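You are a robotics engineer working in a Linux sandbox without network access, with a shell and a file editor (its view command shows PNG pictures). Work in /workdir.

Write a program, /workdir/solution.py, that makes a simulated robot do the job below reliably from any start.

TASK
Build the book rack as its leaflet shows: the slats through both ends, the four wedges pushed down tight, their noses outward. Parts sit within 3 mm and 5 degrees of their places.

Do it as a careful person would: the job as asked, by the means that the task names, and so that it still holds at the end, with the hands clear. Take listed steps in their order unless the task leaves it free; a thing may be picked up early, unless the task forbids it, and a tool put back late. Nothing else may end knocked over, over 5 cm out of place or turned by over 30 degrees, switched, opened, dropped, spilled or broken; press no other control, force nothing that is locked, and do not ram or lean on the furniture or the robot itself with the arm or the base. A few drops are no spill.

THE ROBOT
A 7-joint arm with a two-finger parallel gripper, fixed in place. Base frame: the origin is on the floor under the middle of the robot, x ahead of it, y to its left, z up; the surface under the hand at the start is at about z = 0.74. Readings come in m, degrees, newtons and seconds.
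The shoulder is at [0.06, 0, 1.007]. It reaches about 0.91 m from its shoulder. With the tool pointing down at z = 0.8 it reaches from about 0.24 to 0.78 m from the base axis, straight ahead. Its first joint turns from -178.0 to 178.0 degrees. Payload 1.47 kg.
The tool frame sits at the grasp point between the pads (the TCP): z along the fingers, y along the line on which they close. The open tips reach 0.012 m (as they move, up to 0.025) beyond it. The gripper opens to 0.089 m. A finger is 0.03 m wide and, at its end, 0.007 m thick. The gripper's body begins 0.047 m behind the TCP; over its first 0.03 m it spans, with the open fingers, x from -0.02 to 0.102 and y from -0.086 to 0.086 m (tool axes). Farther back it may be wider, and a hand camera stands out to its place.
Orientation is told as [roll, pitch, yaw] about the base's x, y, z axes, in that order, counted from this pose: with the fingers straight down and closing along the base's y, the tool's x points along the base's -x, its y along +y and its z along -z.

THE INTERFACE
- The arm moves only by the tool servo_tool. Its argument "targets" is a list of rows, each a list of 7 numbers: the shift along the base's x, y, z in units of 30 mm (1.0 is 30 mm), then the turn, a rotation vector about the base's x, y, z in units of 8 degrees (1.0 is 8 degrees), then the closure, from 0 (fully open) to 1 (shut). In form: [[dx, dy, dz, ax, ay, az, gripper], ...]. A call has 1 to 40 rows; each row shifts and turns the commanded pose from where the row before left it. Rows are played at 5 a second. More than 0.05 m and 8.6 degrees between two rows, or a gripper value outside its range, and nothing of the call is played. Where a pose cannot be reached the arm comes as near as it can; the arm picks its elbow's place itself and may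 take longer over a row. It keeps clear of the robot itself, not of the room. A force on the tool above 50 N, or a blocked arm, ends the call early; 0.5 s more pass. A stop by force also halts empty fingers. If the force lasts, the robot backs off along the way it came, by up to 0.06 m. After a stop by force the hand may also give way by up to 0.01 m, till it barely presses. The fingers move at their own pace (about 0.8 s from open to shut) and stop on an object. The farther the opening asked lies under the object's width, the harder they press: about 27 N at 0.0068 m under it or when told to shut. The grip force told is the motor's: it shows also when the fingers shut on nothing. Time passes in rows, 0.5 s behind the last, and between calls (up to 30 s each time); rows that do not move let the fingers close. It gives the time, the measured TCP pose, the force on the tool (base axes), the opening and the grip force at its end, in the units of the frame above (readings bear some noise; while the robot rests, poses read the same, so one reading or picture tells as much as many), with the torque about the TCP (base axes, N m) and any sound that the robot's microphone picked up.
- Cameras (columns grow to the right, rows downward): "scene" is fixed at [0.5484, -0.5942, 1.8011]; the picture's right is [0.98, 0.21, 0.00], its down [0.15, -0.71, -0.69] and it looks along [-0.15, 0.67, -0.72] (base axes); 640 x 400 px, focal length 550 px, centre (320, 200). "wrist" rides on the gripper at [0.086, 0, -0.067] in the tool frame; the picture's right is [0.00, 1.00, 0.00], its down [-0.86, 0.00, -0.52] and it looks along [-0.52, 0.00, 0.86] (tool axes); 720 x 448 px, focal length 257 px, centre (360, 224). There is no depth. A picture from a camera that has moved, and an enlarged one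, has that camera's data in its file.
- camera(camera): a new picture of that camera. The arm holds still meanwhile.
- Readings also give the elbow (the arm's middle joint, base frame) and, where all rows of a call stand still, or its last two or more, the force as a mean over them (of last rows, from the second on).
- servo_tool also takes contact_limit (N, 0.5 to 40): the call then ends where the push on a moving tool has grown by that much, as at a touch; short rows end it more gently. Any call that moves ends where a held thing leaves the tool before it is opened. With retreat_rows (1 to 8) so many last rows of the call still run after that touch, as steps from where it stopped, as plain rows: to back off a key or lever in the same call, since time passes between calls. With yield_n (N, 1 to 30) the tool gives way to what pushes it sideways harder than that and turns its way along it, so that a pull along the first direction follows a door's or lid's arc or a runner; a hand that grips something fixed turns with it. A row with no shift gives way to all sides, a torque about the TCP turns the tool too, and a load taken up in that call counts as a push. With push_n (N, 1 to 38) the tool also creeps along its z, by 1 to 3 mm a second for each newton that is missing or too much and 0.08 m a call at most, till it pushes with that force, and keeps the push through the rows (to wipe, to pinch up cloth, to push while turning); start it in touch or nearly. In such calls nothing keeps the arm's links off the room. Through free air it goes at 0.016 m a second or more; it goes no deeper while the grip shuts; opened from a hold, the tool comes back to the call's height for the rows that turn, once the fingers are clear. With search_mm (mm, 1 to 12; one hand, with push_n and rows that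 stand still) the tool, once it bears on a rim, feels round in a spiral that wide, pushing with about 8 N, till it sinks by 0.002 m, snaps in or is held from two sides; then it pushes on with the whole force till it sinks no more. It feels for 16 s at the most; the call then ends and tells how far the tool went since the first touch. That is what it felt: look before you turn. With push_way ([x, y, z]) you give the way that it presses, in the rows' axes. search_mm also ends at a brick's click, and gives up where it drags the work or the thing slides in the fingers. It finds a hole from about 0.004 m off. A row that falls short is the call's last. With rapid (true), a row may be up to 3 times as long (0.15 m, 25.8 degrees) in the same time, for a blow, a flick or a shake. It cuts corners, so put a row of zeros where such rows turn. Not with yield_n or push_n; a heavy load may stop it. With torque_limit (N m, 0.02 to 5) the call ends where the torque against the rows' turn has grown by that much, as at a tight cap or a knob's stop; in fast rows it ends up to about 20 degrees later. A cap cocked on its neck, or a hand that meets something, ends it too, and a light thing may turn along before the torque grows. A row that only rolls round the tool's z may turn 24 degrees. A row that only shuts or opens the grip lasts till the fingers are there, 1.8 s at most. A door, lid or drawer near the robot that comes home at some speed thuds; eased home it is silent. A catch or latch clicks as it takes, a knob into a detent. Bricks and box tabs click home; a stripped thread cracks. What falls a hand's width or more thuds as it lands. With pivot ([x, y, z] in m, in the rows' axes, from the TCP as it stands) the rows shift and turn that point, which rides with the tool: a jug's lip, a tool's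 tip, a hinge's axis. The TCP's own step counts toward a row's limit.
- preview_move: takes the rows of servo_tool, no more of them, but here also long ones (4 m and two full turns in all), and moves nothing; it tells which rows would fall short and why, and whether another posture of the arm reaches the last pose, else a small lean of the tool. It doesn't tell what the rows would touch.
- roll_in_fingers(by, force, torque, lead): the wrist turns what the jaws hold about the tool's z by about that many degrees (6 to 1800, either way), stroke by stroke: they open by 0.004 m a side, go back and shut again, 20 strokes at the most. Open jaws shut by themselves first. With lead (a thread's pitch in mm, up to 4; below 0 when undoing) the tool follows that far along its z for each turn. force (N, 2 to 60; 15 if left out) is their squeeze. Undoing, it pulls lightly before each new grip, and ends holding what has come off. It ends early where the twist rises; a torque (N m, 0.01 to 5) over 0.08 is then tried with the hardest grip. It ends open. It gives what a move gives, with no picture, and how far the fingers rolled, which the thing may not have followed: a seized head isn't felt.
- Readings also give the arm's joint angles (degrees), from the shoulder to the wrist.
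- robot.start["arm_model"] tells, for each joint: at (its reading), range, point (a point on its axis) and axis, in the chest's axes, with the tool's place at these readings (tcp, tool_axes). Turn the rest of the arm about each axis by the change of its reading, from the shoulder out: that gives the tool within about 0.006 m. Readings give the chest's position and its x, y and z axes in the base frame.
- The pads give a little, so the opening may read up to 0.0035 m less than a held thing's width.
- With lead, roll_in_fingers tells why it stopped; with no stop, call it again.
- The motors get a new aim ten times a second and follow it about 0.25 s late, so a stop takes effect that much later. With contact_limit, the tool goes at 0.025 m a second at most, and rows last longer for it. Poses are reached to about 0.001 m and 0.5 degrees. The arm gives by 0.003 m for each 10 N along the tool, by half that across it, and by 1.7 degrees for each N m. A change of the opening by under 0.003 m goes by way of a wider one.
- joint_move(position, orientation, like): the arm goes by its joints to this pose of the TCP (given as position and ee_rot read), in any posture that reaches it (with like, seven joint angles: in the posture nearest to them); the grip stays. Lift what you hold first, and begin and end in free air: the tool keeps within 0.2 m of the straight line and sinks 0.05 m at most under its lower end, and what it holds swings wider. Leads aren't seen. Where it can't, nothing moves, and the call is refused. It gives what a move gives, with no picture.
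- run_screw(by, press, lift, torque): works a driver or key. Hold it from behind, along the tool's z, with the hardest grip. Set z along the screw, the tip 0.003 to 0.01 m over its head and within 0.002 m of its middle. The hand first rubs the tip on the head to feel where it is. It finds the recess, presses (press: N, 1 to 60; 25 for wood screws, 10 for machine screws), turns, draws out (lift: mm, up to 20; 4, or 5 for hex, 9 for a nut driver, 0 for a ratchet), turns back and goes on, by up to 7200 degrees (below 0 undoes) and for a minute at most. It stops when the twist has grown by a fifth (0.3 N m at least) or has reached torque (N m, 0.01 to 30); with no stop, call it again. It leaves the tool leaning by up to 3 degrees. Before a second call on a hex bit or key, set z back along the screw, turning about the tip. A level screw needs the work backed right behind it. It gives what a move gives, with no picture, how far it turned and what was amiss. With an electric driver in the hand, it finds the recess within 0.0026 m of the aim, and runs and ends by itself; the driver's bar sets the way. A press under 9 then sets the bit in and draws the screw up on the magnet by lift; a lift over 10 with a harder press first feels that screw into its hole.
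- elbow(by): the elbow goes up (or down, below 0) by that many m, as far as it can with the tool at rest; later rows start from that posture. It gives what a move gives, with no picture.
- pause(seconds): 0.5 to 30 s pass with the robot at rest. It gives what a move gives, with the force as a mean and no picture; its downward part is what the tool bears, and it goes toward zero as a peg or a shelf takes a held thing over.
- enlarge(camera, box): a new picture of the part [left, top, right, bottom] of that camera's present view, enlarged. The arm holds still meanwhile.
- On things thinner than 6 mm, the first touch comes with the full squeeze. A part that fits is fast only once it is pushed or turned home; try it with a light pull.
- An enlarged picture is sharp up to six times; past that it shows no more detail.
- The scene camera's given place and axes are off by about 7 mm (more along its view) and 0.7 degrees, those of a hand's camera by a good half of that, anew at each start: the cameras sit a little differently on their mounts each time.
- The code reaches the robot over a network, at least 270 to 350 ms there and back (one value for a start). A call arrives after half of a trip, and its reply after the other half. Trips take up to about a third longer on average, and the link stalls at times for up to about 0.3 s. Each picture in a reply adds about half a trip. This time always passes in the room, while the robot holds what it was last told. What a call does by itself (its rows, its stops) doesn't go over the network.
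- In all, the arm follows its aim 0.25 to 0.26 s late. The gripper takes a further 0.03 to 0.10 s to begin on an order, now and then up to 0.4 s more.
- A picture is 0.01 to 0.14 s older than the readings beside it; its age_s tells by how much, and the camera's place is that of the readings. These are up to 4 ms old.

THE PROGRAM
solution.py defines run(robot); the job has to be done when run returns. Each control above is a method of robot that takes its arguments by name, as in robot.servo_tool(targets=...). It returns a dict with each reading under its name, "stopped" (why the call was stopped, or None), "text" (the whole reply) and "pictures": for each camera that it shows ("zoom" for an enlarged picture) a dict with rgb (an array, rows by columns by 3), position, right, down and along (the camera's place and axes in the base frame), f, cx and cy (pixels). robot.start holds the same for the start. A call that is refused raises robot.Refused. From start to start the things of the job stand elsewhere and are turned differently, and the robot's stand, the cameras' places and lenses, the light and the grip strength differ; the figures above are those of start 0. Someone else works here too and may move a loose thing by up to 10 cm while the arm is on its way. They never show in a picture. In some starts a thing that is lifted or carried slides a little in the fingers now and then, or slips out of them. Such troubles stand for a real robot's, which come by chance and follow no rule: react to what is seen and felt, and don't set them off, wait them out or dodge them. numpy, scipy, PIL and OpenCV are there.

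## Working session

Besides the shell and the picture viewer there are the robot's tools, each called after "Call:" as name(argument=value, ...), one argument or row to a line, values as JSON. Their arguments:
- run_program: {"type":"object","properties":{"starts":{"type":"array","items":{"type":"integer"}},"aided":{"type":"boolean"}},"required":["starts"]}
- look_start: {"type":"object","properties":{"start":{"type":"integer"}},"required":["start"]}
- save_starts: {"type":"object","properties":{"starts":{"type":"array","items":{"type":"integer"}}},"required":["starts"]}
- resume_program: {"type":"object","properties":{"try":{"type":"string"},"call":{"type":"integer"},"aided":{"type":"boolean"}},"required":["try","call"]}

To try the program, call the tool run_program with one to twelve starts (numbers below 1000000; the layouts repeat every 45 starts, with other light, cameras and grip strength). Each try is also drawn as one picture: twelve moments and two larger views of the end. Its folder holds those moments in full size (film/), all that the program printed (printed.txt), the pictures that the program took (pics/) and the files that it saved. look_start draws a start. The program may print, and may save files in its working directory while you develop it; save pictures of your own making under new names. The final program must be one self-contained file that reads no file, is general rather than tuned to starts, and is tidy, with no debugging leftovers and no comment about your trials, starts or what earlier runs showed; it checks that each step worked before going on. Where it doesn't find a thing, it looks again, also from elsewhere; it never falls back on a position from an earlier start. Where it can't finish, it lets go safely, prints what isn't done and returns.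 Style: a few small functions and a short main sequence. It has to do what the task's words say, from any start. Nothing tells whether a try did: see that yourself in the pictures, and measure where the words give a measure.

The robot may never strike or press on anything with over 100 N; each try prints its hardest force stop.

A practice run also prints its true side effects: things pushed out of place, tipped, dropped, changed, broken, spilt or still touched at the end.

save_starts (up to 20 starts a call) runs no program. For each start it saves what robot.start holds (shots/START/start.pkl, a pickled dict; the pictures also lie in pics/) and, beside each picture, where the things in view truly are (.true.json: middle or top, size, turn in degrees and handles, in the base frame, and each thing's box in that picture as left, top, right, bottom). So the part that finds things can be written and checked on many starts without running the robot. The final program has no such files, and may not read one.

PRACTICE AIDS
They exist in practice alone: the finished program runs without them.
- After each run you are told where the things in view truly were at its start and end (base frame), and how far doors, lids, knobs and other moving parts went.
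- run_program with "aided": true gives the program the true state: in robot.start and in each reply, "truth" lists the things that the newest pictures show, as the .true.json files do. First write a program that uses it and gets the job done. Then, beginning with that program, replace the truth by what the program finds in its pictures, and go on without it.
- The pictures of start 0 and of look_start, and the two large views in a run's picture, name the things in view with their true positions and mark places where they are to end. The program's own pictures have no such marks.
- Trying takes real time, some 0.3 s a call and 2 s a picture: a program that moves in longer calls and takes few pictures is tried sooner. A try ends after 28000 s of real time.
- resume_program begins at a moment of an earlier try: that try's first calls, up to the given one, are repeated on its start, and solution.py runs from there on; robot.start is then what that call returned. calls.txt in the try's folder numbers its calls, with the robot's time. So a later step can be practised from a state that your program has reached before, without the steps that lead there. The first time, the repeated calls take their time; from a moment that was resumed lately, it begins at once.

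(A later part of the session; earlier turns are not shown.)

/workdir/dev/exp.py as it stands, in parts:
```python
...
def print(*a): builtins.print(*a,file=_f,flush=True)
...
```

Call:
run_program(
  starts=[0,1,2,3,4,5,6,7,8,9],
  aided=true,
)

```text
start 0: the program crashed; ended at 9 s after 4 calls; force stops 0; side effects: none; picture: runs/028_start0/film.png
truly, at the start (base frame, m): rack end middle [0.343, 0.425, 0.802], turned 143.0 degrees; rack end middle [0.633, 0.235, 0.807], turned 41.0 degrees; slat middle [0.137, 0.558, 0.767], turned 55.0 degrees; slat middle [0.205, 0.51, 0.767], turned 55.0 degrees; wedge middle [0.565, 0.005, 0.782], turned -51.0 degrees; wedge middle [0.608, 0.04, 0.782], turned -51.0 degrees; wedge middle [0.651, 0.075, 0.782], turned -51.0 degrees; wedge middle [0.694, 0.109, 0.782], turned -51.0 degrees; slat board middle [0.171, 0.534, 0.75], turned -35.0 degrees
truly, at the end (base frame, m): rack end middle [0.343, 0.425, 0.802], turned 143.0 degrees; rack end middle [0.633, 0.235, 0.807], turned 41.0 degrees; slat middle [0.137, 0.558, 0.767], turned 55.0 degrees; slat middle [0.205, 0.51, 0.767], turned 55.0 degrees; wedge middle [0.565, 0.005, 0.782], turned -51.0 degrees; wedge middle [0.608, 0.04, 0.782], turned -51.0 degrees; wedge middle [0.651, 0.075, 0.782], turned -51.0 degrees; wedge middle [0.694, 0.109, 0.782], turned -51.0 degrees; slat board middle [0.171, 0.534, 0.75], turned -35.0 degrees; duster middle [-0.045, 0.661, 0.758], its own corners [[-0.045, 0.749, 0.741], [0.067, 0.693, 0.753], [-0.091, 0.529, 0.741], [-0.149, 0.707, 0.741]], 34% lying open; orange t-shirt middle [0.116, 0.79, 0.783], its own corners (two of the hem, then the upper outer ends) [[0.189, 0.731, 0.744], [0.097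, 0.786, 0.742], [0.263, 0.825, 0.752], [0.115, 0.698, 0.741]], the middle of its top edge [0.062, 0.892, 0.744], 12% lying open
Traceback (most recent call last):
  File "solution.py", line 11, in run
    r=a.move(tool_pose(place(BENCH,(u,v,1.09)),-135,pitch),speed=.3,rest=1)
  File "/workdir/dev/core.py", line 496, in move
    return self.play([tool_pose(c[:3], *c[3:]) for c in start + np.outer(shares, end - start)], **limits)
           ~~~~~~~~~^^^^^^^^^^^^^^^^^^^^^^^^^^^^^^^^^^^^^^^^^^^^^^^^^^^^^^^^^^^^^^^^^^^^^^^^^^^^^^^^^^^^^
  File "/workdir/dev/core.py", line 484, in play
    self.reading = self.robot.servo_tool(targets=rows[first:first + 40], **limits)
                   ~~~~~~~~~~~~~~~~~~~~~^^^^^^^^^^^^^^^^^^^^^^^^^^^^^^^^^^^^^^^^^^
Refused: row 3 steps farther than a row can; nothing moved

start 1: the program crashed; ended at 9 s after 4 calls; force stops 0; side effects: none; picture: runs/028_start1/film.png
truly, at the start (base frame, m): rack end middle [0.177, 0.428, 0.802], turned -74.0 degrees; rack end middle [0.4, 0.445, 0.802], turned -39.0 degrees; slat middle [0.064, 0.661, 0.767], turned 48.0 degrees; slat middle [0.127, 0.604, 0.767], turned 48.0 degrees; wedge middle [0.508, 0.146, 0.782], turned -56.0 degrees; wedge middle [0.553, 0.177, 0.782], turned -56.0 degrees; wedge middle [0.599, 0.207, 0.782], turned -56.0 degrees; wedge middle [0.645, 0.238, 0.782], turned -56.0 degrees; slat board middle [0.096, 0.633, 0.75], turned -42.0 degrees
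truly, at the end (base frame, m): rack end middle [0.177, 0.428, 0.802], turned -74.0 degrees; rack end middle [0.4, 0.445, 0.802], turned -39.0 degrees; slat middle [0.064, 0.661, 0.767], turned 48.0 degrees; slat middle [0.127, 0.604, 0.767], turned 48.0 degrees; wedge middle [0.508, 0.146, 0.782], turned -56.0 degrees; wedge middle [0.553, 0.177, 0.782], turned -56.0 degrees; wedge middle [0.599, 0.207, 0.782], turned -56.0 degrees; wedge middle [0.645, 0.238, 0.782], turned -56.0 degrees; slat board middle [0.096, 0.633, 0.75], turned -42.0 degrees
Traceback (most recent call last):
  File "solution.py", line 11, in run
    r=a.move(tool_pose(place(BENCH,(u,v,1.09)),-135,pitch),speed=.3,rest=1)
  File "/workdir/dev/core.py", line 496, in move
    return self.play([tool_pose(c[:3], *c[3:]) for c in start + np.outer(shares, end - start)], **limits)
           ~~~~~~~~~^^^^^^^^^^^^^^^^^^^^^^^^^^^^^^^^^^^^^^^^^^^^^^^^^^^^^^^^^^^^^^^^^^^^^^^^^^^^^^^^^^^^^
  File "/workdir/dev/core.py", line 484, in play
    self.reading = self.robot.servo_tool(targets=rows[first:first + 40], **limits)
                   ~~~~~~~~~~~~~~~~~~~~~^^^^^^^^^^^^^^^^^^^^^^^^^^^^^^^^^^^^^^^^^^
Refused: row 3 steps farther than a row can; nothing moved

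start 2: the program crashed; ended at 9 s after 4 calls; force stops 0; side effects: none; picture: runs/028_start2/film.png
truly, at the start (base frame, m): rack end middle [0.329, 0.512, 0.802], turned -45.0 degrees; rack end middle [0.434, 0.382, 0.802], turned 39.0 degrees; slat middle [0.055, 0.638, 0.767], turned 45.0 degrees; slat middle [0.15, 0.487, 0.746], turned 49.0 degrees; wedge middle [0.521, 0.027, 0.782], turned -40.0 degrees; wedge middle [0.557, 0.069, 0.782], turned -40.0 degrees; wedge middle [0.592, 0.111, 0.782], turned -40.0 degrees; wedge middle [0.628, 0.153, 0.782], turned -40.0 degrees; wedge board middle [0.535, 0.147, 0.759], turned -40.0 degrees
truly, at the end (base frame, m): rack end middle [0.329, 0.512, 0.802], turned -45.0 degrees; rack end middle [0.434, 0.382, 0.802], turned 39.0 degrees; slat middle [0.055, 0.638, 0.767], turned 45.0 degrees; slat middle [0.15, 0.487, 0.746], turned 49.0 degrees; wedge middle [0.521, 0.027, 0.782], turned -40.0 degrees; wedge middle [0.557, 0.069, 0.782], turned -40.0 degrees; wedge middle [0.592, 0.111, 0.782], turned -40.0 degrees; wedge middle [0.628, 0.153, 0.782], turned -40.0 degrees; slat board middle [0.085, 0.608, 0.75], turned -45.0 degrees; duster middle [-0.115, 0.732, 0.758], its own corners [[-0.116, 0.819, 0.741], [-0.004, 0.764, 0.753], [-0.161, 0.6, 0.741], [-0.22, 0.778, 0.741]], 34% lying open
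Traceback (most recent call last):
  File "solution.py", line 11, in run
    r=a.move(tool_pose(place(BENCH,(u,v,1.09)),-135,pitch),speed=.3,rest=1)
  File "/workdir/dev/core.py", line 496, in move
    return self.play([tool_pose(c[:3], *c[3:]) for c in start + np.outer(shares, end - start)], **limits)
           ~~~~~~~~~^^^^^^^^^^^^^^^^^^^^^^^^^^^^^^^^^^^^^^^^^^^^^^^^^^^^^^^^^^^^^^^^^^^^^^^^^^^^^^^^^^^^^
  File "/workdir/dev/core.py", line 484, in play
    self.reading = self.robot.servo_tool(targets=rows[first:first + 40], **limits)
                   ~~~~~~~~~~~~~~~~~~~~~^^^^^^^^^^^^^^^^^^^^^^^^^^^^^^^^^^^^^^^^^^
Refused: row 3 steps farther than a row can; nothing moved

start 3: the program crashed; ended at 9 s after 4 calls; force stops 0; side effects: none; picture: runs/028_start3/film.png
truly, at the start (base frame, m): rack end middle [0.384, 0.406, 0.802], turned -109.0 degrees; rack end middle [0.647, 0.273, 0.807], turned 176.0 degrees; slat middle [0.237, 0.629, 0.767], turned 47.0 degrees; slat middle [0.299, 0.572, 0.767], turned 47.0 degrees; wedge middle [0.643, 0.042, 0.782], turned -49.0 degrees; wedge middle [0.684, 0.078, 0.782], turned -49.0 degrees; wedge middle [0.726, 0.114, 0.782], turned -49.0 degrees; wedge middle [0.767, 0.15, 0.782], turned -49.0 degrees; slat board middle [0.268, 0.601, 0.75], turned -43.0 degrees
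truly, at the end (base frame, m): rack end middle [0.384, 0.406, 0.802], turned -109.0 degrees; rack end middle [0.647, 0.273, 0.807], turned 176.0 degrees; slat middle [0.237, 0.629, 0.767], turned 47.0 degrees; slat middle [0.299, 0.572, 0.767], turned 47.0 degrees; wedge middle [0.643, 0.042, 0.782], turned -49.0 degrees; wedge middle [0.684, 0.078, 0.782], turned -49.0 degrees; wedge middle [0.726, 0.114, 0.782], turned -49.0 degrees; wedge middle [0.767, 0.15, 0.782], turned -49.0 degrees; slat board middle [0.268, 0.601, 0.75], turned -43.0 degrees; duster middle [0.026, 0.732, 0.758], its own corners [[0.026, 0.819, 0.741], [0.138, 0.764, 0.753], [-0.02, 0.6, 0.741], [-0.079, 0.778, 0.741]], 34% lying open
Traceback (most recent call last):
  File "solution.py", line 11, in run
    r=a.move(tool_pose(place(BENCH,(u,v,1.09)),-135,pitch),speed=.3,rest=1)
  File "/workdir/dev/core.py", line 496, in move
    return self.play([tool_pose(c[:3], *c[3:]) for c in start + np.outer(shares, end - start)], **limits)
           ~~~~~~~~~^^^^^^^^^^^^^^^^^^^^^^^^^^^^^^^^^^^^^^^^^^^^^^^^^^^^^^^^^^^^^^^^^^^^^^^^^^^^^^^^^^^^^
  File "/workdir/dev/core.py", line 484, in play
    self.reading = self.robot.servo_tool(targets=rows[first:first + 40], **limits)
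                   ~~~~~~~~~~~~~~~~~~~~~^^^^^^^^^^^^^^^^^^^^^^^^^^^^^^^^^^^^^^^^^^
Refused: row 3 steps farther than a row can; nothing moved

start 4: the program crashed; ended at 9 s after 4 calls; force stops 0; side effects: none; picture: runs/028_start4/film.png
truly, at the start (base frame, m): rack end middle [0.33, 0.548, 0.802], turned -175.0 degrees; rack end middle [0.334, 0.311, 0.802], turned -130.0 degrees; slat middle [0.078, 0.66, 0.767], turned 51.0 degrees; slat middle [0.144, 0.607, 0.767], turned 51.0 degrees; wedge middle [0.516, 0.028, 0.782], turned -29.0 degrees; wedge middle [0.542, 0.076, 0.782], turned -29.0 degrees; wedge middle [0.569, 0.124, 0.782], turned -29.0 degrees; wedge middle [0.596, 0.172, 0.782], turned -29.0 degrees; wedge board middle [0.505, 0.148, 0.759], turned -29.0 degrees; book rack leaflet middle [0.514, 0.662, 0.873], turned -41.0 degrees
truly, at the end (base frame, m): rack end middle [0.33, 0.548, 0.802], turned -175.0 degrees; rack end middle [0.334, 0.311, 0.802], turned -130.0 degrees; slat middle [0.078, 0.66, 0.767], turned 51.0 degrees; slat middle [0.144, 0.607, 0.767], turned 51.0 degrees; wedge middle [0.516, 0.028, 0.782], turned -29.0 degrees; wedge middle [0.542, 0.076, 0.782], turned -29.0 degrees; wedge middle [0.569, 0.124, 0.782], turned -29.0 degrees; wedge middle [0.596, 0.172, 0.782], turned -29.0 degrees; slat board middle [0.111, 0.633, 0.75], turned -39.0 degrees; duster middle [-0.115, 0.732, 0.758], its own corners [[-0.116, 0.819, 0.741], [-0.004, 0.764, 0.753], [-0.161, 0.6, 0.741], [-0.22, 0.778, 0.741]], 34% lying open
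Traceback (most recent call last):
  File "solution.py", line 11, in run
    r=a.move(tool_pose(place(BENCH,(u,v,1.09)),-135,pitch),speed=.3,rest=1)
  File "/workdir/dev/core.py", line 496, in move
    return self.play([tool_pose(c[:3], *c[3:]) for c in start + np.outer(shares, end - start)], **limits)
           ~~~~~~~~~^^^^^^^^^^^^^^^^^^^^^^^^^^^^^^^^^^^^^^^^^^^^^^^^^^^^^^^^^^^^^^^^^^^^^^^^^^^^^^^^^^^^^
  File "/workdir/dev/core.py", line 484, in play
    self.reading = self.robot.servo_tool(targets=rows[first:first + 40], **limits)
                   ~~~~~~~~~~~~~~~~~~~~~^^^^^^^^^^^^^^^^^^^^^^^^^^^^^^^^^^^^^^^^^^
Refused: row 3 steps farther than a row can; nothing moved

start 5: the program crashed; ended at 9 s after 4 calls; force stops 0; side effects: none; picture: runs/028_start5/film.png
truly, at the start (base frame, m): rack end middle [0.332, 0.45, 0.802], turned -64.0 degrees; rack end middle [0.426, 0.254, 0.802], turned -95.0 degrees; slat middle [0.179, 0.6, 0.767], turned 45.0 degrees; slat middle [0.239, 0.541, 0.767], turned 45.0 degrees; wedge middle [0.64, 0.057, 0.782], turned -50.0 degrees; wedge middle [0.682, 0.092, 0.782], turned -50.0 degrees; wedge middle [0.724, 0.127, 0.782], turned -50.0 degrees; wedge middle [0.766, 0.163, 0.782], turned -50.0 degrees; wedge board middle [0.673, 0.173, 0.759], turned -50.0 degrees
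truly, at the end (base frame, m): rack end middle [0.332, 0.45, 0.802], turned -64.0 degrees; rack end middle [0.426, 0.254, 0.802], turned -95.0 degrees; slat middle [0.179, 0.6, 0.767], turned 45.0 degrees; slat middle [0.239, 0.541, 0.767], turned 45.0 degrees; wedge middle [0.64, 0.057, 0.782], turned -50.0 degrees; wedge middle [0.682, 0.092, 0.782], turned -50.0 degrees; wedge middle [0.724, 0.127, 0.782], turned -50.0 degrees; wedge middle [0.766, 0.163, 0.782], turned -50.0 degrees; slat board middle [0.209, 0.57, 0.75], turned -45.0 degrees; duster middle [0.026, 0.732, 0.758], its own corners [[0.026, 0.819, 0.741], [0.138, 0.764, 0.753], [-0.02, 0.6, 0.741], [-0.079, 0.778, 0.741]], 34% lying open
Traceback (most recent call last):
  File "solution.py", line 11, in run
    r=a.move(tool_pose(place(BENCH,(u,v,1.09)),-135,pitch),speed=.3,rest=1)
  File "/workdir/dev/core.py", line 496, in move
    return self.play([tool_pose(c[:3], *c[3:]) for c in start + np.outer(shares, end - start)], **limits)
           ~~~~~~~~~^^^^^^^^^^^^^^^^^^^^^^^^^^^^^^^^^^^^^^^^^^^^^^^^^^^^^^^^^^^^^^^^^^^^^^^^^^^^^^^^^^^^^
  File "/workdir/dev/core.py", line 484, in play
    self.reading = self.robot.servo_tool(targets=rows[first:first + 40], **limits)
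                   ~~~~~~~~~~~~~~~~~~~~~^^^^^^^^^^^^^^^^^^^^^^^^^^^^^^^^^^^^^^^^^^
Refused: row 3 steps farther than a row can; nothing moved

start 6: the program crashed; ended at 8 s after 4 calls; force stops 0; side effects: none; picture: runs/028_start6/film.png
truly, at the start (base frame, m): rack end middle [0.188, 0.514, 0.802], turned 100.0 degrees; rack end middle [0.34, 0.422, 0.802], turned 123.0 degrees; slat middle [0.077, 0.749, 0.767], turned 46.0 degrees; slat middle [0.286, 0.688, 0.752], turned 127.0 degrees; wedge middle [0.523, 0.2, 0.782], turned -57.0 degrees; wedge middle [0.569, 0.23, 0.782], turned -57.0 degrees; wedge middle [0.615, 0.26, 0.782], turned -57.0 degrees; wedge middle [0.661, 0.29, 0.782], turned -57.0 degrees; wedge board middle [0.57, 0.311, 0.759], turned -57.0 degrees
truly, at the end (base frame, m): rack end middle [0.188, 0.514, 0.802], turned 100.0 degrees; rack end middle [0.34, 0.422, 0.802], turned 123.0 degrees; slat middle [0.077, 0.749, 0.767], turned 46.0 degrees; slat middle [0.286, 0.688, 0.752], turned 127.0 degrees; wedge middle [0.523, 0.2, 0.782], turned -57.0 degrees; wedge middle [0.569, 0.23, 0.782], turned -57.0 degrees; wedge middle [0.615, 0.26, 0.782], turned -57.0 degrees; wedge middle [0.661, 0.29, 0.782], turned -57.0 degrees; slat board middle [0.107, 0.72, 0.75], turned -44.0 degrees
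Traceback (most recent call last):
  File "solution.py", line 11, in run
    r=a.move(tool_pose(place(BENCH,(u,v,1.09)),-135,pitch),speed=.3,rest=1)
  File "/workdir/dev/core.py", line 496, in move
    return self.play([tool_pose(c[:3], *c[3:]) for c in start + np.outer(shares, end - start)], **limits)
           ~~~~~~~~~^^^^^^^^^^^^^^^^^^^^^^^^^^^^^^^^^^^^^^^^^^^^^^^^^^^^^^^^^^^^^^^^^^^^^^^^^^^^^^^^^^^^^
  File "/workdir/dev/core.py", line 484, in play
    self.reading = self.robot.servo_tool(targets=rows[first:first + 40], **limits)
                   ~~~~~~~~~~~~~~~~~~~~~^^^^^^^^^^^^^^^^^^^^^^^^^^^^^^^^^^^^^^^^^^
Refused: row 3 steps farther than a row can; nothing moved

start 7: the program crashed; ended at 12 s after 5 calls; force stops 0; side effects: none; picture: runs/028_start7/film.png
truly, at the start (base frame, m): rack end middle [0.511, 0.421, 0.802], turned 62.0 degrees; rack end middle [0.502, 0.133, 0.807], turned -114.0 degrees; slat middle [0.205, 0.593, 0.767], turned 44.0 degrees; slat middle [0.283, 0.449, 0.746], turned -136.0 degrees; wedge middle [0.638, -0.028, 0.782], turned -43.0 degrees; wedge middle [0.676, 0.012, 0.782], turned -43.0 degrees; wedge middle [0.713, 0.053, 0.782], turned -43.0 degrees; wedge middle [0.751, 0.093, 0.782], turned -43.0 degrees
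truly, at the end (base frame, m): rack end middle [0.511, 0.421, 0.802], turned 62.0 degrees; rack end middle [0.502, 0.133, 0.807], turned -114.0 degrees; slat middle [0.205, 0.593, 0.767], turned 44.0 degrees; slat middle [0.283, 0.449, 0.746], turned -136.0 degrees; wedge middle [0.638, -0.028, 0.782], turned -43.0 degrees; wedge middle [0.676, 0.012, 0.782], turned -43.0 degrees; wedge middle [0.713, 0.053, 0.782], turned -43.0 degrees; wedge middle [0.751, 0.093, 0.782], turned -43.0 degrees; duster middle [0.026, 0.661, 0.758], its own corners [[0.026, 0.749, 0.741], [0.138, 0.693, 0.753], [-0.02, 0.529, 0.741], [-0.079, 0.707, 0.741]], 34% lying open; slat board middle [0.234, 0.563, 0.75], turned -46.0 degrees; orange t-shirt middle [0.187, 0.79, 0.783], its own corners (two of the hem, then the upper outer ends) [[0.26, 0.731, 0.744], [0.168, 0.786, 0.742], [0.334, 0.825, 0.752], [0.186, 0.698, 0.741]], the middle of its top edge [0.132, 0.892, 0.744], 12% lying open
Traceback (most recent call last):
  File "solution.py", line 11, in run
    r=a.move(tool_pose(place(BENCH,(u,v,1.09)),-135,pitch),speed=.3,rest=1)
  File "/workdir/dev/core.py", line 496, in move
    return self.play([tool_pose(c[:3], *c[3:]) for c in start + np.outer(shares, end - start)], **limits)
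           ~~~~~~~~~^^^^^^^^^^^^^^^^^^^^^^^^^^^^^^^^^^^^^^^^^^^^^^^^^^^^^^^^^^^^^^^^^^^^^^^^^^^^^^^^^^^^^
  File "/workdir/dev/core.py", line 484, in play
    self.reading = self.robot.servo_tool(targets=rows[first:first + 40], **limits)
                   ~~~~~~~~~~~~~~~~~~~~~^^^^^^^^^^^^^^^^^^^^^^^^^^^^^^^^^^^^^^^^^^
Refused: row 3 steps farther than a row can; nothing moved

start 8: the program crashed; ended at 8 s after 4 calls; force stops 0; side effects: none; picture: runs/028_start8/film.png
truly, at the start (base frame, m): rack end middle [0.386, 0.427, 0.802], turned -52.0 degrees; rack end middle [0.518, 0.191, 0.811], turned 119.0 degrees; slat middle [0.228, 0.619, 0.767], turned 41.0 degrees; slat middle [0.283, 0.556, 0.767], turned 41.0 degrees; wedge middle [0.602, 0.111, 0.782], turned -44.0 degrees; wedge middle [0.64, 0.15, 0.782], turned -44.0 degrees; wedge middle [0.679, 0.189, 0.782], turned -44.0 degrees; wedge middle [0.717, 0.229, 0.782], turned -44.0 degrees; slat board middle [0.256, 0.588, 0.75], turned -49.0 degrees
truly, at the end (base frame, m): rack end middle [0.386, 0.427, 0.802], turned -52.0 degrees; rack end middle [0.518, 0.191, 0.811], turned 119.0 degrees; slat middle [0.228, 0.619, 0.767], turned 41.0 degrees; slat middle [0.283, 0.556, 0.767], turned 41.0 degrees; wedge middle [0.602, 0.111, 0.782], turned -44.0 degrees; wedge middle [0.64, 0.15, 0.782], turned -44.0 degrees; wedge middle [0.679, 0.189, 0.782], turned -44.0 degrees; wedge middle [0.717, 0.229, 0.782], turned -44.0 degrees; slat board middle [0.256, 0.588, 0.75], turned -49.0 degrees; duster middle [-0.009, 0.767, 0.758], its own corners [[-0.01, 0.855, 0.741], [0.102, 0.799, 0.753], [-0.055, 0.635, 0.741], [-0.114, 0.813, 0.741]], 34% lying open
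Traceback (most recent call last):
  File "solution.py", line 11, in run
    r=a.move(tool_pose(place(BENCH,(u,v,1.09)),-135,pitch),speed=.3,rest=1)
  File "/workdir/dev/core.py", line 496, in move
    return self.play([tool_pose(c[:3], *c[3:]) for c in start + np.outer(shares, end - start)], **limits)
           ~~~~~~~~~^^^^^^^^^^^^^^^^^^^^^^^^^^^^^^^^^^^^^^^^^^^^^^^^^^^^^^^^^^^^^^^^^^^^^^^^^^^^^^^^^^^^^
  File "/workdir/dev/core.py", line 484, in play
    self.reading = self.robot.servo_tool(targets=rows[first:first + 40], **limits)
                   ~~~~~~~~~~~~~~~~~~~~~^^^^^^^^^^^^^^^^^^^^^^^^^^^^^^^^^^^^^^^^^^
Refused: row 3 steps farther than a row can; nothing moved

start 9: the program crashed; ended at 9 s after 4 calls; force stops 0; side effects: none; picture: runs/028_start9/film.png
truly, at the start (base frame, m): rack end middle [0.195, 0.466, 0.802], turned 49.0 degrees; rack end middle [0.416, 0.379, 0.802], turned -148.0 degrees; slat middle [0.093, 0.682, 0.767], turned 46.0 degrees; slat middle [0.154, 0.624, 0.767], turned 46.0 degrees; wedge middle [0.542, 0.109, 0.782], turned -46.0 degrees; wedge middle [0.581, 0.147, 0.782], turned -46.0 degrees; wedge middle [0.621, 0.185, 0.782], turned -46.0 degrees; wedge middle [0.66, 0.223, 0.782], turned -46.0 degrees; wedge board middle [0.567, 0.227, 0.759], turned -46.0 degrees; book rack leaflet middle [0.493, 0.723, 0.873], turned -48.0 degrees
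truly, at the end (base frame, m): rack end middle [0.195, 0.466, 0.802], turned 49.0 degrees; rack end middle [0.416, 0.379, 0.802], turned -148.0 degrees; slat middle [0.093, 0.682, 0.767], turned 46.0 degrees; slat middle [0.154, 0.624, 0.767], turned 46.0 degrees; wedge middle [0.542, 0.109, 0.782], turned -46.0 degrees; wedge middle [0.581, 0.147, 0.782], turned -46.0 degrees; wedge middle [0.621, 0.185, 0.782], turned -46.0 degrees; wedge middle [0.66, 0.223, 0.782], turned -46.0 degrees; slat board middle [0.123, 0.653, 0.75], turned -44.0 degrees
Traceback (most recent call last):
  File "solution.py", line 11, in run
    r=a.move(tool_pose(place(BENCH,(u,v,1.09)),-135,pitch),speed=.3,rest=1)
  File "/workdir/dev/core.py", line 496, in move
    return self.play([tool_pose(c[:3], *c[3:]) for c in start + np.outer(shares, end - start)], **limits)
           ~~~~~~~~~^^^^^^^^^^^^^^^^^^^^^^^^^^^^^^^^^^^^^^^^^^^^^^^^^^^^^^^^^^^^^^^^^^^^^^^^^^^^^^^^^^^^^
  File "/workdir/dev/core.py", line 484, in play
    self.reading = self.robot.servo_tool(targets=rows[first:first + 40], **limits)
                   ~~~~~~~~~~~~~~~~~~~~~^^^^^^^^^^^^^^^^^^^^^^^^^^^^^^^^^^^^^^^^^^
Refused: row 3 steps farther than a row can; nothing moved
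```

```bash
cd /workdir; sed -i 's/speed=.3/speed=.23/' solution.py; python3 - <<'E'
import pickle,numpy as np,json,glob
np.set_printoptions(precision=4,suppress=True)
s=pickle.load(open('shots/0/start.pkl','rb')); m=s['arm_model']; print(m)
for k in range(20):
    s=pickle.load(open(f'shots/{k}/start.pkl','rb'))
    T=[t for f in glob.glob(f'shots/{k}/pics/*scene*true.json') for t in (lambda d:d if isinstance(d,list) else d.get('things',d))(json.load(open(f)))]
    r=lambda n:[round(float(np.hypot(t['centre'][0]-.06,t['centre'][1])),3) for t in T if t['name']==n]
    print(k,s['chest position'] if 'chest position' in s else [kk for kk in s if 'chest' in kk],r('wedge')[-1:],r('slat'),r('rack end'))
E
```

```text
{'at': [63.73, -19.56, 3.58, 125.38, 1.18, 74.16, -113.2], 'range': [[-175.0, 175.0], [-116.0, 118.0], [-175.0, 175.0], [-3.0, 181.0], [-175.0, 175.0], [-95.0, 178.0], [-175.0, 175.0]], 'point': [[0.06, 0.0, 0.0], [0.06, 0.0, 0.0], [0.0166, -0.088, 0.2761], [0.0355, -0.0423, 0.2936], [0.1723, 0.2806, 0.2747], [0.1723, 0.2806, 0.2747], [0.2024, 0.3504, 0.1776]], 'axis': [[0.0, 0.0, 1.0], [-0.8967, 0.4426, 0.0], [-0.1482, -0.3003, 0.9423], [-0.921, 0.389, -0.0209], [0.3796, 0.884, -0.273], [-0.919, 0.3942, -0.0012], [0.001, -0.0005, -1.0]], 'slides': [False, False, False, False, False, False, False], 'tcp': [0.2025, 0.3503, 0.0279], 'tool_axes': [[-1.0, 0.0004, -0.001], [0.0004, 1.0, -0.0005], [0.001, -0.0005, -1.0]]}
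0 [0.0, 0.0, 1.007] [0.643] [0.563, 0.53] [0.511, 0.619]
1 [0.0001, -0.0, 1.0071] [0.632] [0.661, 0.608] [0.444, 0.56]
2 [-0.0001, -0.0001, 1.0069] [0.588] [0.638, 0.495] [0.578, 0.535]
3 [0.0001, 0.0, 1.0068] [0.723] [0.653, 0.62] [0.519, 0.647]
4 [0.0, 0.0, 1.007] [0.563] [0.66, 0.613] [0.611, 0.414]
5 [-0.0, -0.0001, 1.0067] [0.725] [0.612, 0.57] [0.526, 0.446]
6 [-0.0002, 0.0, 1.0071] [0.667] [0.749, 0.724] [0.53, 0.506]
7 [-0.0, 0.0001, 1.0071] [0.697] [0.61, 0.501] [0.617, 0.462]
8 [0.0001, -0.0001, 1.0068] [0.696] [0.641, 0.599] [0.537, 0.496]
9 [-0.0001, -0.0, 1.0068] [0.64] [0.683, 0.631] [0.485, 0.52]
10 [-0.0001, 0.0, 1.0071] [0.738] [0.68, 0.663] [0.51, 0.53]
11 [0.0, -0.0001, 1.0069] [0.611] [0.64, 0.592] [0.478, 0.396]
12 [-0.0001, -0.0001, 1.0069] [0.575] [0.628, 0.389] [0.501, 0.451]
13 [0.0002, 0.0, 1.007] [0.7] [0.558, 0.639] [0.392, 0.529]
14 [0.0001, -0.0, 1.0069] [0.649] [0.513, 0.563] [0.399, 0.415]
15 [-0.0001, 0.0, 1.007] [0.631] [0.602, 0.568] [0.473, 0.442]
16 [0.0001, -0.0001, 1.007] [0.658] [0.632, 0.37] [0.598, 0.633]
17 [0.0, -0.0, 1.0071] [0.548] [0.594, 0.573] [0.529, 0.408]
18 [-0.0001, 0.0002, 1.0072] [0.638] [0.489, 0.598] [0.622, 0.617]
19 [0.0001, -0.0001, 1.0069] [0.678] [0.607, 0.39] [0.505, 0.418]
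```

Call:
run_program(
  starts=[0],
  aided=true,
)

```text
start 0: the program ran to its end; ended at 47 s after 22 calls; force stops 0; side effects: none; picture: runs/029_start0/film.png
truly, at the start (base frame, m): rack end middle [0.343, 0.425, 0.802], turned 143.0 degrees; rack end middle [0.633, 0.235, 0.807], turned 41.0 degrees; slat middle [0.137, 0.558, 0.767], turned 55.0 degrees; slat middle [0.205, 0.51, 0.767], turned 55.0 degrees; wedge middle [0.565, 0.005, 0.782], turned -51.0 degrees; wedge middle [0.608, 0.04, 0.782], turned -51.0 degrees; wedge middle [0.651, 0.075, 0.782], turned -51.0 degrees; wedge middle [0.694, 0.109, 0.782], turned -51.0 degrees; slat board middle [0.171, 0.534, 0.75], turned -35.0 degrees
truly, at the end (base frame, m): rack end middle [0.343, 0.425, 0.802], turned 143.0 degrees; rack end middle [0.633, 0.235, 0.807], turned 41.0 degrees; slat middle [0.137, 0.558, 0.767], turned 55.0 degrees; slat middle [0.205, 0.51, 0.767], turned 55.0 degrees; wedge middle [0.565, 0.005, 0.782], turned -51.0 degrees; wedge middle [0.608, 0.04, 0.782], turned -51.0 degrees; wedge middle [0.651, 0.075, 0.782], turned -51.0 degrees; wedge middle [0.694, 0.109, 0.782], turned -51.0 degrees; slat board middle [0.171, 0.534, 0.75], turned -35.0 degrees; book rack leaflet middle [0.53, 0.646, 0.873], turned -50.0 degrees; orange t-shirt middle [0.116, 0.79, 0.783], its own corners (two of the hem, then the upper outer ends) [[0.189, 0.731, 0.744], [0.097, 0.786, 0.742], [0.263, 0.825, 0.752], [0.115, 0.698, 0.741]], the middle of its top edge [0.062, 0.892, 0.744], 12% lying open; duster middle [-0.045, 0.661, 0.758], its own corners [[-0.045, 0.749, 0.741], [0.067, 0.693, 0.753], [-0.091, 0.529, 0.741], [-0.149, 0.707, 0.741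]], 34% lying open
```

Call:
run_program(
  starts=[1,2,3,4,5,6,7,8,10,12,13,16],
  aided=true,
)

```text
start 1: the program ran to its end; ended at 48 s after 22 calls; force stops 0; side effects: none; picture: runs/030_start1/film.png
truly, at the start (base frame, m): rack end middle [0.177, 0.428, 0.802], turned -74.0 degrees; rack end middle [0.4, 0.445, 0.802], turned -39.0 degrees; slat middle [0.064, 0.661, 0.767], turned 48.0 degrees; slat middle [0.127, 0.604, 0.767], turned 48.0 degrees; wedge middle [0.508, 0.146, 0.782], turned -56.0 degrees; wedge middle [0.553, 0.177, 0.782], turned -56.0 degrees; wedge middle [0.599, 0.207, 0.782], turned -56.0 degrees; wedge middle [0.645, 0.238, 0.782], turned -56.0 degrees; slat board middle [0.096, 0.633, 0.75], turned -42.0 degrees
truly, at the end (base frame, m): rack end middle [0.177, 0.428, 0.802], turned -74.0 degrees; rack end middle [0.4, 0.445, 0.802], turned -39.0 degrees; slat middle [0.064, 0.661, 0.767], turned 48.0 degrees; slat middle [0.127, 0.604, 0.767], turned 48.0 degrees; wedge middle [0.508, 0.146, 0.782], turned -56.0 degrees; wedge middle [0.553, 0.177, 0.782], turned -56.0 degrees; wedge middle [0.599, 0.207, 0.782], turned -56.0 degrees; wedge middle [0.645, 0.238, 0.782], turned -56.0 degrees; slat board middle [0.096, 0.633, 0.75], turned -42.0 degrees; book rack leaflet middle [0.513, 0.739, 0.873], turned -32.0 degrees; wedge board middle [0.553, 0.258, 0.759], turned -56.0 degrees

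start 2: the program ran to its end; ended at 49 s after 22 calls; force stops 0; side effects: none; picture: runs/030_start2/film.png
truly, at the start (base frame, m): rack end middle [0.329, 0.512, 0.802], turned -45.0 degrees; rack end middle [0.434, 0.382, 0.802], turned 39.0 degrees; slat middle [0.055, 0.638, 0.767], turned 45.0 degrees; slat middle [0.15, 0.487, 0.746], turned 49.0 degrees; wedge middle [0.521, 0.027, 0.782], turned -40.0 degrees; wedge middle [0.557, 0.069, 0.782], turned -40.0 degrees; wedge middle [0.592, 0.111, 0.782], turned -40.0 degrees; wedge middle [0.628, 0.153, 0.782], turned -40.0 degrees; wedge board middle [0.535, 0.147, 0.759], turned -40.0 degrees
truly, at the end (base frame, m): rack end middle [0.329, 0.512, 0.802], turned -45.0 degrees; rack end middle [0.434, 0.382, 0.802], turned 39.0 degrees; slat middle [0.055, 0.638, 0.767], turned 45.0 degrees; slat middle [0.15, 0.487, 0.746], turned 49.0 degrees; wedge middle [0.521, 0.027, 0.782], turned -40.0 degrees; wedge middle [0.557, 0.069, 0.782], turned -40.0 degrees; wedge middle [0.592, 0.111, 0.782], turned -40.0 degrees; wedge middle [0.628, 0.153, 0.782], turned -40.0 degrees; book rack leaflet middle [0.483, 0.751, 0.873], turned -38.0 degrees; slat board middle [0.085, 0.608, 0.75], turned -45.0 degrees; wedge board middle [0.535, 0.147, 0.759], turned -40.0 degrees

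start 3: the program ran to its end; ended at 48 s after 22 calls; force stops 0; side effects: none; picture: runs/030_start3/film.png
truly, at the start (base frame, m): rack end middle [0.384, 0.406, 0.802], turned -109.0 degrees; rack end middle [0.647, 0.273, 0.807], turned 176.0 degrees; slat middle [0.237, 0.629, 0.767], turned 47.0 degrees; slat middle [0.299, 0.572, 0.767], turned 47.0 degrees; wedge middle [0.643, 0.042, 0.782], turned -49.0 degrees; wedge middle [0.684, 0.078, 0.782], turned -49.0 degrees; wedge middle [0.726, 0.114, 0.782], turned -49.0 degrees; wedge middle [0.767, 0.15, 0.782], turned -49.0 degrees; slat board middle [0.268, 0.601, 0.75], turned -43.0 degrees
truly, at the end (base frame, m): rack end middle [0.384, 0.406, 0.802], turned -109.0 degrees; rack end middle [0.647, 0.273, 0.807], turned 176.0 degrees; slat middle [0.237, 0.629, 0.767], turned 47.0 degrees; slat middle [0.299, 0.572, 0.767], turned 47.0 degrees; wedge middle [0.643, 0.042, 0.782], turned -49.0 degrees; wedge middle [0.684, 0.078, 0.782], turned -49.0 degrees; wedge middle [0.726, 0.114, 0.782], turned -49.0 degrees; wedge middle [0.767, 0.15, 0.782], turned -49.0 degrees; slat board middle [0.268, 0.601, 0.75], turned -43.0 degrees

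start 4: the program ran to its end; ended at 48 s after 22 calls; force stops 0; side effects: none; picture: runs/030_start4/film.png
truly, at the start (base frame, m): rack end middle [0.33, 0.548, 0.802], turned -175.0 degrees; rack end middle [0.334, 0.311, 0.802], turned -130.0 degrees; slat middle [0.078, 0.66, 0.767], turned 51.0 degrees; slat middle [0.144, 0.607, 0.767], turned 51.0 degrees; wedge middle [0.516, 0.028, 0.782], turned -29.0 degrees; wedge middle [0.542, 0.076, 0.782], turned -29.0 degrees; wedge middle [0.569, 0.124, 0.782], turned -29.0 degrees; wedge middle [0.596, 0.172, 0.782], turned -29.0 degrees; wedge board middle [0.505, 0.148, 0.759], turned -29.0 degrees; book rack leaflet middle [0.514, 0.662, 0.873], turned -41.0 degrees
truly, at the end (base frame, m): rack end middle [0.33, 0.548, 0.802], turned -175.0 degrees; rack end middle [0.334, 0.311, 0.802], turned -130.0 degrees; slat middle [0.078, 0.66, 0.767], turned 51.0 degrees; slat middle [0.144, 0.607, 0.767], turned 51.0 degrees; wedge middle [0.516, 0.028, 0.782], turned -29.0 degrees; wedge middle [0.542, 0.076, 0.782], turned -29.0 degrees; wedge middle [0.569, 0.124, 0.782], turned -29.0 degrees; wedge middle [0.596, 0.172, 0.782], turned -29.0 degrees; slat board middle [0.111, 0.633, 0.75], turned -39.0 degrees; wedge board middle [0.505, 0.148, 0.759], turned -29.0 degrees

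start 5: the program ran to its end; ended at 48 s after 22 calls; force stops 0; side effects: none; picture: runs/030_start5/film.png
truly, at the start (base frame, m): rack end middle [0.332, 0.45, 0.802], turned -64.0 degrees; rack end middle [0.426, 0.254, 0.802], turned -95.0 degrees; slat middle [0.179, 0.6, 0.767], turned 45.0 degrees; slat middle [0.239, 0.541, 0.767], turned 45.0 degrees; wedge middle [0.64, 0.057, 0.782], turned -50.0 degrees; wedge middle [0.682, 0.092, 0.782], turned -50.0 degrees; wedge middle [0.724, 0.127, 0.782], turned -50.0 degrees; wedge middle [0.766, 0.163, 0.782], turned -50.0 degrees; wedge board middle [0.673, 0.173, 0.759], turned -50.0 degrees
truly, at the end (base frame, m): rack end middle [0.332, 0.45, 0.802], turned -64.0 degrees; rack end middle [0.426, 0.254, 0.802], turned -95.0 degrees; slat middle [0.179, 0.6, 0.767], turned 45.0 degrees; slat middle [0.239, 0.541, 0.767], turned 45.0 degrees; wedge middle [0.64, 0.057, 0.782], turned -50.0 degrees; wedge middle [0.682, 0.092, 0.782], turned -50.0 degrees; wedge middle [0.724, 0.127, 0.782], turned -50.0 degrees; wedge middle [0.766, 0.163, 0.782], turned -50.0 degrees; slat board middle [0.209, 0.57, 0.75], turned -45.0 degrees; duster middle [0.026, 0.732, 0.758], its own corners [[0.026, 0.819, 0.741], [0.138, 0.764, 0.753], [-0.02, 0.6, 0.741], [-0.079, 0.778, 0.741]], 34% lying open

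start 6: the program ran to its end; ended at 47 s after 22 calls; force stops 0; side effects: none; picture: runs/030_start6/film.png
truly, at the start (base frame, m): rack end middle [0.188, 0.514, 0.802], turned 100.0 degrees; rack end middle [0.34, 0.422, 0.802], turned 123.0 degrees; slat middle [0.077, 0.749, 0.767], turned 46.0 degrees; slat middle [0.286, 0.688, 0.752], turned 127.0 degrees; wedge middle [0.523, 0.2, 0.782], turned -57.0 degrees; wedge middle [0.569, 0.23, 0.782], turned -57.0 degrees; wedge middle [0.615, 0.26, 0.782], turned -57.0 degrees; wedge middle [0.661, 0.29, 0.782], turned -57.0 degrees; wedge board middle [0.57, 0.311, 0.759], turned -57.0 degrees
truly, at the end (base frame, m): rack end middle [0.188, 0.514, 0.802], turned 100.0 degrees; rack end middle [0.34, 0.422, 0.802], turned 123.0 degrees; slat middle [0.077, 0.749, 0.767], turned 46.0 degrees; slat middle [0.286, 0.688, 0.752], turned 127.0 degrees; wedge middle [0.523, 0.2, 0.782], turned -57.0 degrees; wedge middle [0.569, 0.23, 0.782], turned -57.0 degrees; wedge middle [0.615, 0.26, 0.782], turned -57.0 degrees; wedge middle [0.661, 0.29, 0.782], turned -57.0 degrees; slat board middle [0.107, 0.72, 0.75], turned -44.0 degrees

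start 7: the program ran to its end; ended at 51 s after 23 calls; force stops 0; side effects: none; picture: runs/030_start7/film.png
truly, at the start (base frame, m): rack end middle [0.511, 0.421, 0.802], turned 62.0 degrees; rack end middle [0.502, 0.133, 0.807], turned -114.0 degrees; slat middle [0.205, 0.593, 0.767], turned 44.0 degrees; slat middle [0.283, 0.449, 0.746], turned -136.0 degrees; wedge middle [0.638, -0.028, 0.782], turned -43.0 degrees; wedge middle [0.676, 0.012, 0.782], turned -43.0 degrees; wedge middle [0.713, 0.053, 0.782], turned -43.0 degrees; wedge middle [0.751, 0.093, 0.782], turned -43.0 degrees
truly, at the end (base frame, m): rack end middle [0.511, 0.421, 0.802], turned 62.0 degrees; rack end middle [0.502, 0.133, 0.807], turned -114.0 degrees; slat middle [0.205, 0.593, 0.767], turned 44.0 degrees; slat middle [0.283, 0.449, 0.746], turned -136.0 degrees; wedge middle [0.638, -0.028, 0.782], turned -43.0 degrees; wedge middle [0.676, 0.012, 0.782], turned -43.0 degrees; wedge middle [0.713, 0.053, 0.782], turned -43.0 degrees; wedge middle [0.751, 0.093, 0.782], turned -43.0 degrees; slat board middle [0.234, 0.563, 0.75], turned -46.0 degrees; book rack leaflet middle [0.685, 0.588, 0.873], turned -52.0 degrees

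start 8: the program ran to its end; ended at 47 s after 22 calls; force stops 0; side effects: none; picture: runs/030_start8/film.png
truly, at the start (base frame, m): rack end middle [0.386, 0.427, 0.802], turned -52.0 degrees; rack end middle [0.518, 0.191, 0.811], turned 119.0 degrees; slat middle [0.228, 0.619, 0.767], turned 41.0 degrees; slat middle [0.283, 0.556, 0.767], turned 41.0 degrees; wedge middle [0.602, 0.111, 0.782], turned -44.0 degrees; wedge middle [0.64, 0.15, 0.782], turned -44.0 degrees; wedge middle [0.679, 0.189, 0.782], turned -44.0 degrees; wedge middle [0.717, 0.229, 0.782], turned -44.0 degrees; slat board middle [0.256, 0.588, 0.75], turned -49.0 degrees
truly, at the end (base frame, m): rack end middle [0.386, 0.427, 0.802], turned -52.0 degrees; rack end middle [0.518, 0.191, 0.811], turned 119.0 degrees; slat middle [0.228, 0.619, 0.767], turned 41.0 degrees; slat middle [0.283, 0.556, 0.767], turned 41.0 degrees; wedge middle [0.602, 0.111, 0.782], turned -44.0 degrees; wedge middle [0.64, 0.15, 0.782], turned -44.0 degrees; wedge middle [0.679, 0.189, 0.782], turned -44.0 degrees; wedge middle [0.717, 0.229, 0.782], turned -44.0 degrees; slat board middle [0.256, 0.588, 0.75], turned -49.0 degrees; book rack leaflet middle [0.614, 0.708, 0.873], turned -49.0 degrees

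start 10: the program ran to its end; ended at 47 s after 22 calls; force stops 0; side effects: none; picture: runs/030_start10/film.png
truly, at the start (base frame, m): rack end middle [0.386, 0.392, 0.802], turned -146.0 degrees; rack end middle [0.525, 0.254, 0.807], turned -69.0 degrees; slat middle [0.201, 0.665, 0.767], turned 64.0 degrees; slat middle [0.276, 0.627, 0.767], turned 64.0 degrees; wedge middle [0.619, 0.175, 0.782], turned -48.0 degrees; wedge middle [0.659, 0.213, 0.782], turned -48.0 degrees; wedge middle [0.7, 0.25, 0.782], turned -48.0 degrees; wedge middle [0.74, 0.287, 0.782], turned -48.0 degrees; slat board middle [0.239, 0.646, 0.75], turned -26.0 degrees
truly, at the end (base frame, m): rack end middle [0.386, 0.392, 0.802], turned -146.0 degrees; rack end middle [0.525, 0.254, 0.807], turned -69.0 degrees; slat middle [0.201, 0.665, 0.767], turned 64.0 degrees; slat middle [0.276, 0.627, 0.767], turned 64.0 degrees; wedge middle [0.619, 0.175, 0.782], turned -48.0 degrees; wedge middle [0.659, 0.213, 0.782], turned -48.0 degrees; wedge middle [0.7, 0.25, 0.782], turned -48.0 degrees; wedge middle [0.74, 0.287, 0.782], turned -48.0 degrees; slat board middle [0.239, 0.646, 0.75], turned -26.0 degrees

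start 12: the program ran to its end; ended at 48 s after 22 calls; force stops 0; side effects: none; picture: runs/030_start12/film.png
truly, at the start (base frame, m): rack end middle [0.332, 0.421, 0.802], turned 170.0 degrees; rack end middle [0.454, 0.219, 0.811], turned 129.0 degrees; slat middle [0.104, 0.626, 0.767], turned 24.0 degrees; slat middle [0.091, 0.388, 0.751], turned 134.0 degrees; wedge middle [0.482, 0.067, 0.782], turned -50.0 degrees; wedge middle [0.525, 0.102, 0.782], turned -50.0 degrees; wedge middle [0.567, 0.137, 0.782], turned -50.0 degrees; wedge middle [0.609, 0.172, 0.782], turned -50.0 degrees; wedge board middle [0.516, 0.183, 0.759], turned -50.0 degrees
truly, at the end (base frame, m): rack end middle [0.332, 0.421, 0.802], turned 170.0 degrees; rack end middle [0.454, 0.219, 0.811], turned 129.0 degrees; slat middle [0.104, 0.626, 0.767], turned 24.0 degrees; slat middle [0.091, 0.388, 0.751], turned 134.0 degrees; wedge middle [0.482, 0.067, 0.782], turned -50.0 degrees; wedge middle [0.525, 0.102, 0.782], turned -50.0 degrees; wedge middle [0.567, 0.137, 0.782], turned -50.0 degrees; wedge middle [0.609, 0.172, 0.782], turned -50.0 degrees; slat board middle [0.121, 0.588, 0.75], turned -66.0 degrees; book rack leaflet middle [0.561, 0.641, 0.873], turned -40.0 degrees

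start 13: the program ran to its end; ended at 25 s after 22 calls; force stops 0; side effects: none; picture: runs/030_start13/film.png
truly, at the start (base frame, m): rack end middle [0.324, 0.29, 0.802], turned 50.0 degrees; rack end middle [0.551, 0.197, 0.807], turned -147.0 degrees; slat middle [0.241, 0.528, 0.755], turned 143.0 degrees; slat middle [0.37, 0.559, 0.752], turned 134.0 degrees; wedge middle [0.648, 0.018, 0.782], turned -35.0 degrees; wedge middle [0.68, 0.063, 0.782], turned -35.0 degrees; wedge middle [0.712, 0.108, 0.782], turned -35.0 degrees; wedge middle [0.743, 0.153, 0.782], turned -35.0 degrees; wedge board middle [0.651, 0.139, 0.759], turned -35.0 degrees
truly, at the end (base frame, m): rack end middle [0.324, 0.29, 0.802], turned 50.0 degrees; rack end middle [0.551, 0.197, 0.807], turned -147.0 degrees; slat middle [0.241, 0.528, 0.755], turned 143.0 degrees; slat middle [0.37, 0.559, 0.752], turned 134.0 degrees; wedge middle [0.648, 0.018, 0.782], turned -35.0 degrees; wedge middle [0.68, 0.063, 0.782], turned -35.0 degrees; wedge middle [0.712, 0.108, 0.782], turned -35.0 degrees; wedge middle [0.743, 0.153, 0.782], turned -35.0 degrees
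out of reach
out of reach
out of reach
out of reach
out of reach
out of reach
out of reach
out of reach
out of reach
out of reach

start 16: the program ran to its end; ended at 47 s after 22 calls; force stops 0; side effects: none; picture: runs/030_start16/film.png
truly, at the start (base frame, m): rack end middle [0.349, 0.523, 0.802], turned 61.0 degrees; rack end middle [0.528, 0.426, 0.802], turned 96.0 degrees; slat middle [0.113, 0.63, 0.767], turned 44.0 degrees; slat middle [0.254, 0.315, 0.746], turned 108.0 degrees; wedge middle [0.579, 0.034, 0.782], turned -49.0 degrees; wedge middle [0.62, 0.07, 0.782], turned -49.0 degrees; wedge middle [0.662, 0.106, 0.782], turned -49.0 degrees; wedge middle [0.703, 0.142, 0.782], turned -49.0 degrees
truly, at the end (base frame, m): rack end middle [0.349, 0.523, 0.802], turned 61.0 degrees; rack end middle [0.528, 0.426, 0.802], turned 96.0 degrees; slat middle [0.113, 0.63, 0.767], turned 44.0 degrees; slat middle [0.254, 0.315, 0.746], turned 108.0 degrees; wedge middle [0.579, 0.034, 0.782], turned -49.0 degrees; wedge middle [0.62, 0.07, 0.782], turned -49.0 degrees; wedge middle [0.662, 0.106, 0.782], turned -49.0 degrees; wedge middle [0.703, 0.142, 0.782], turned -49.0 degrees; slat board middle [0.142, 0.6, 0.75], turned -46.0 degrees; orange t-shirt middle [0.116, 0.861, 0.783], its own corners (two of the hem, then the upper outer ends) [[0.189, 0.801, 0.744], [0.097, 0.856, 0.742], [0.263, 0.895, 0.752], [0.115, 0.769, 0.741]], the middle of its top edge [0.062, 0.962, 0.744], 12% lying open; duster middle [-0.045, 0.732, 0.758], its own corners [[-0.045, 0.819, 0.741], [0.067, 0.764, 0.753], [-0.091, 0.6, 0.741], [-0.149, 0.778, 0.741]], 34% lying open; book rack leaflet middle [0.614, 0.678, 0.873],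 turned -36.0 degrees
```

```bash
cd /workdir
cat runs/030_start*/printed.txt | head
```

```text
out of reach
out of reach
out of reach
out of reach
out of reach
out of reach
out of reach
out of reach
out of reach
out of reach
```

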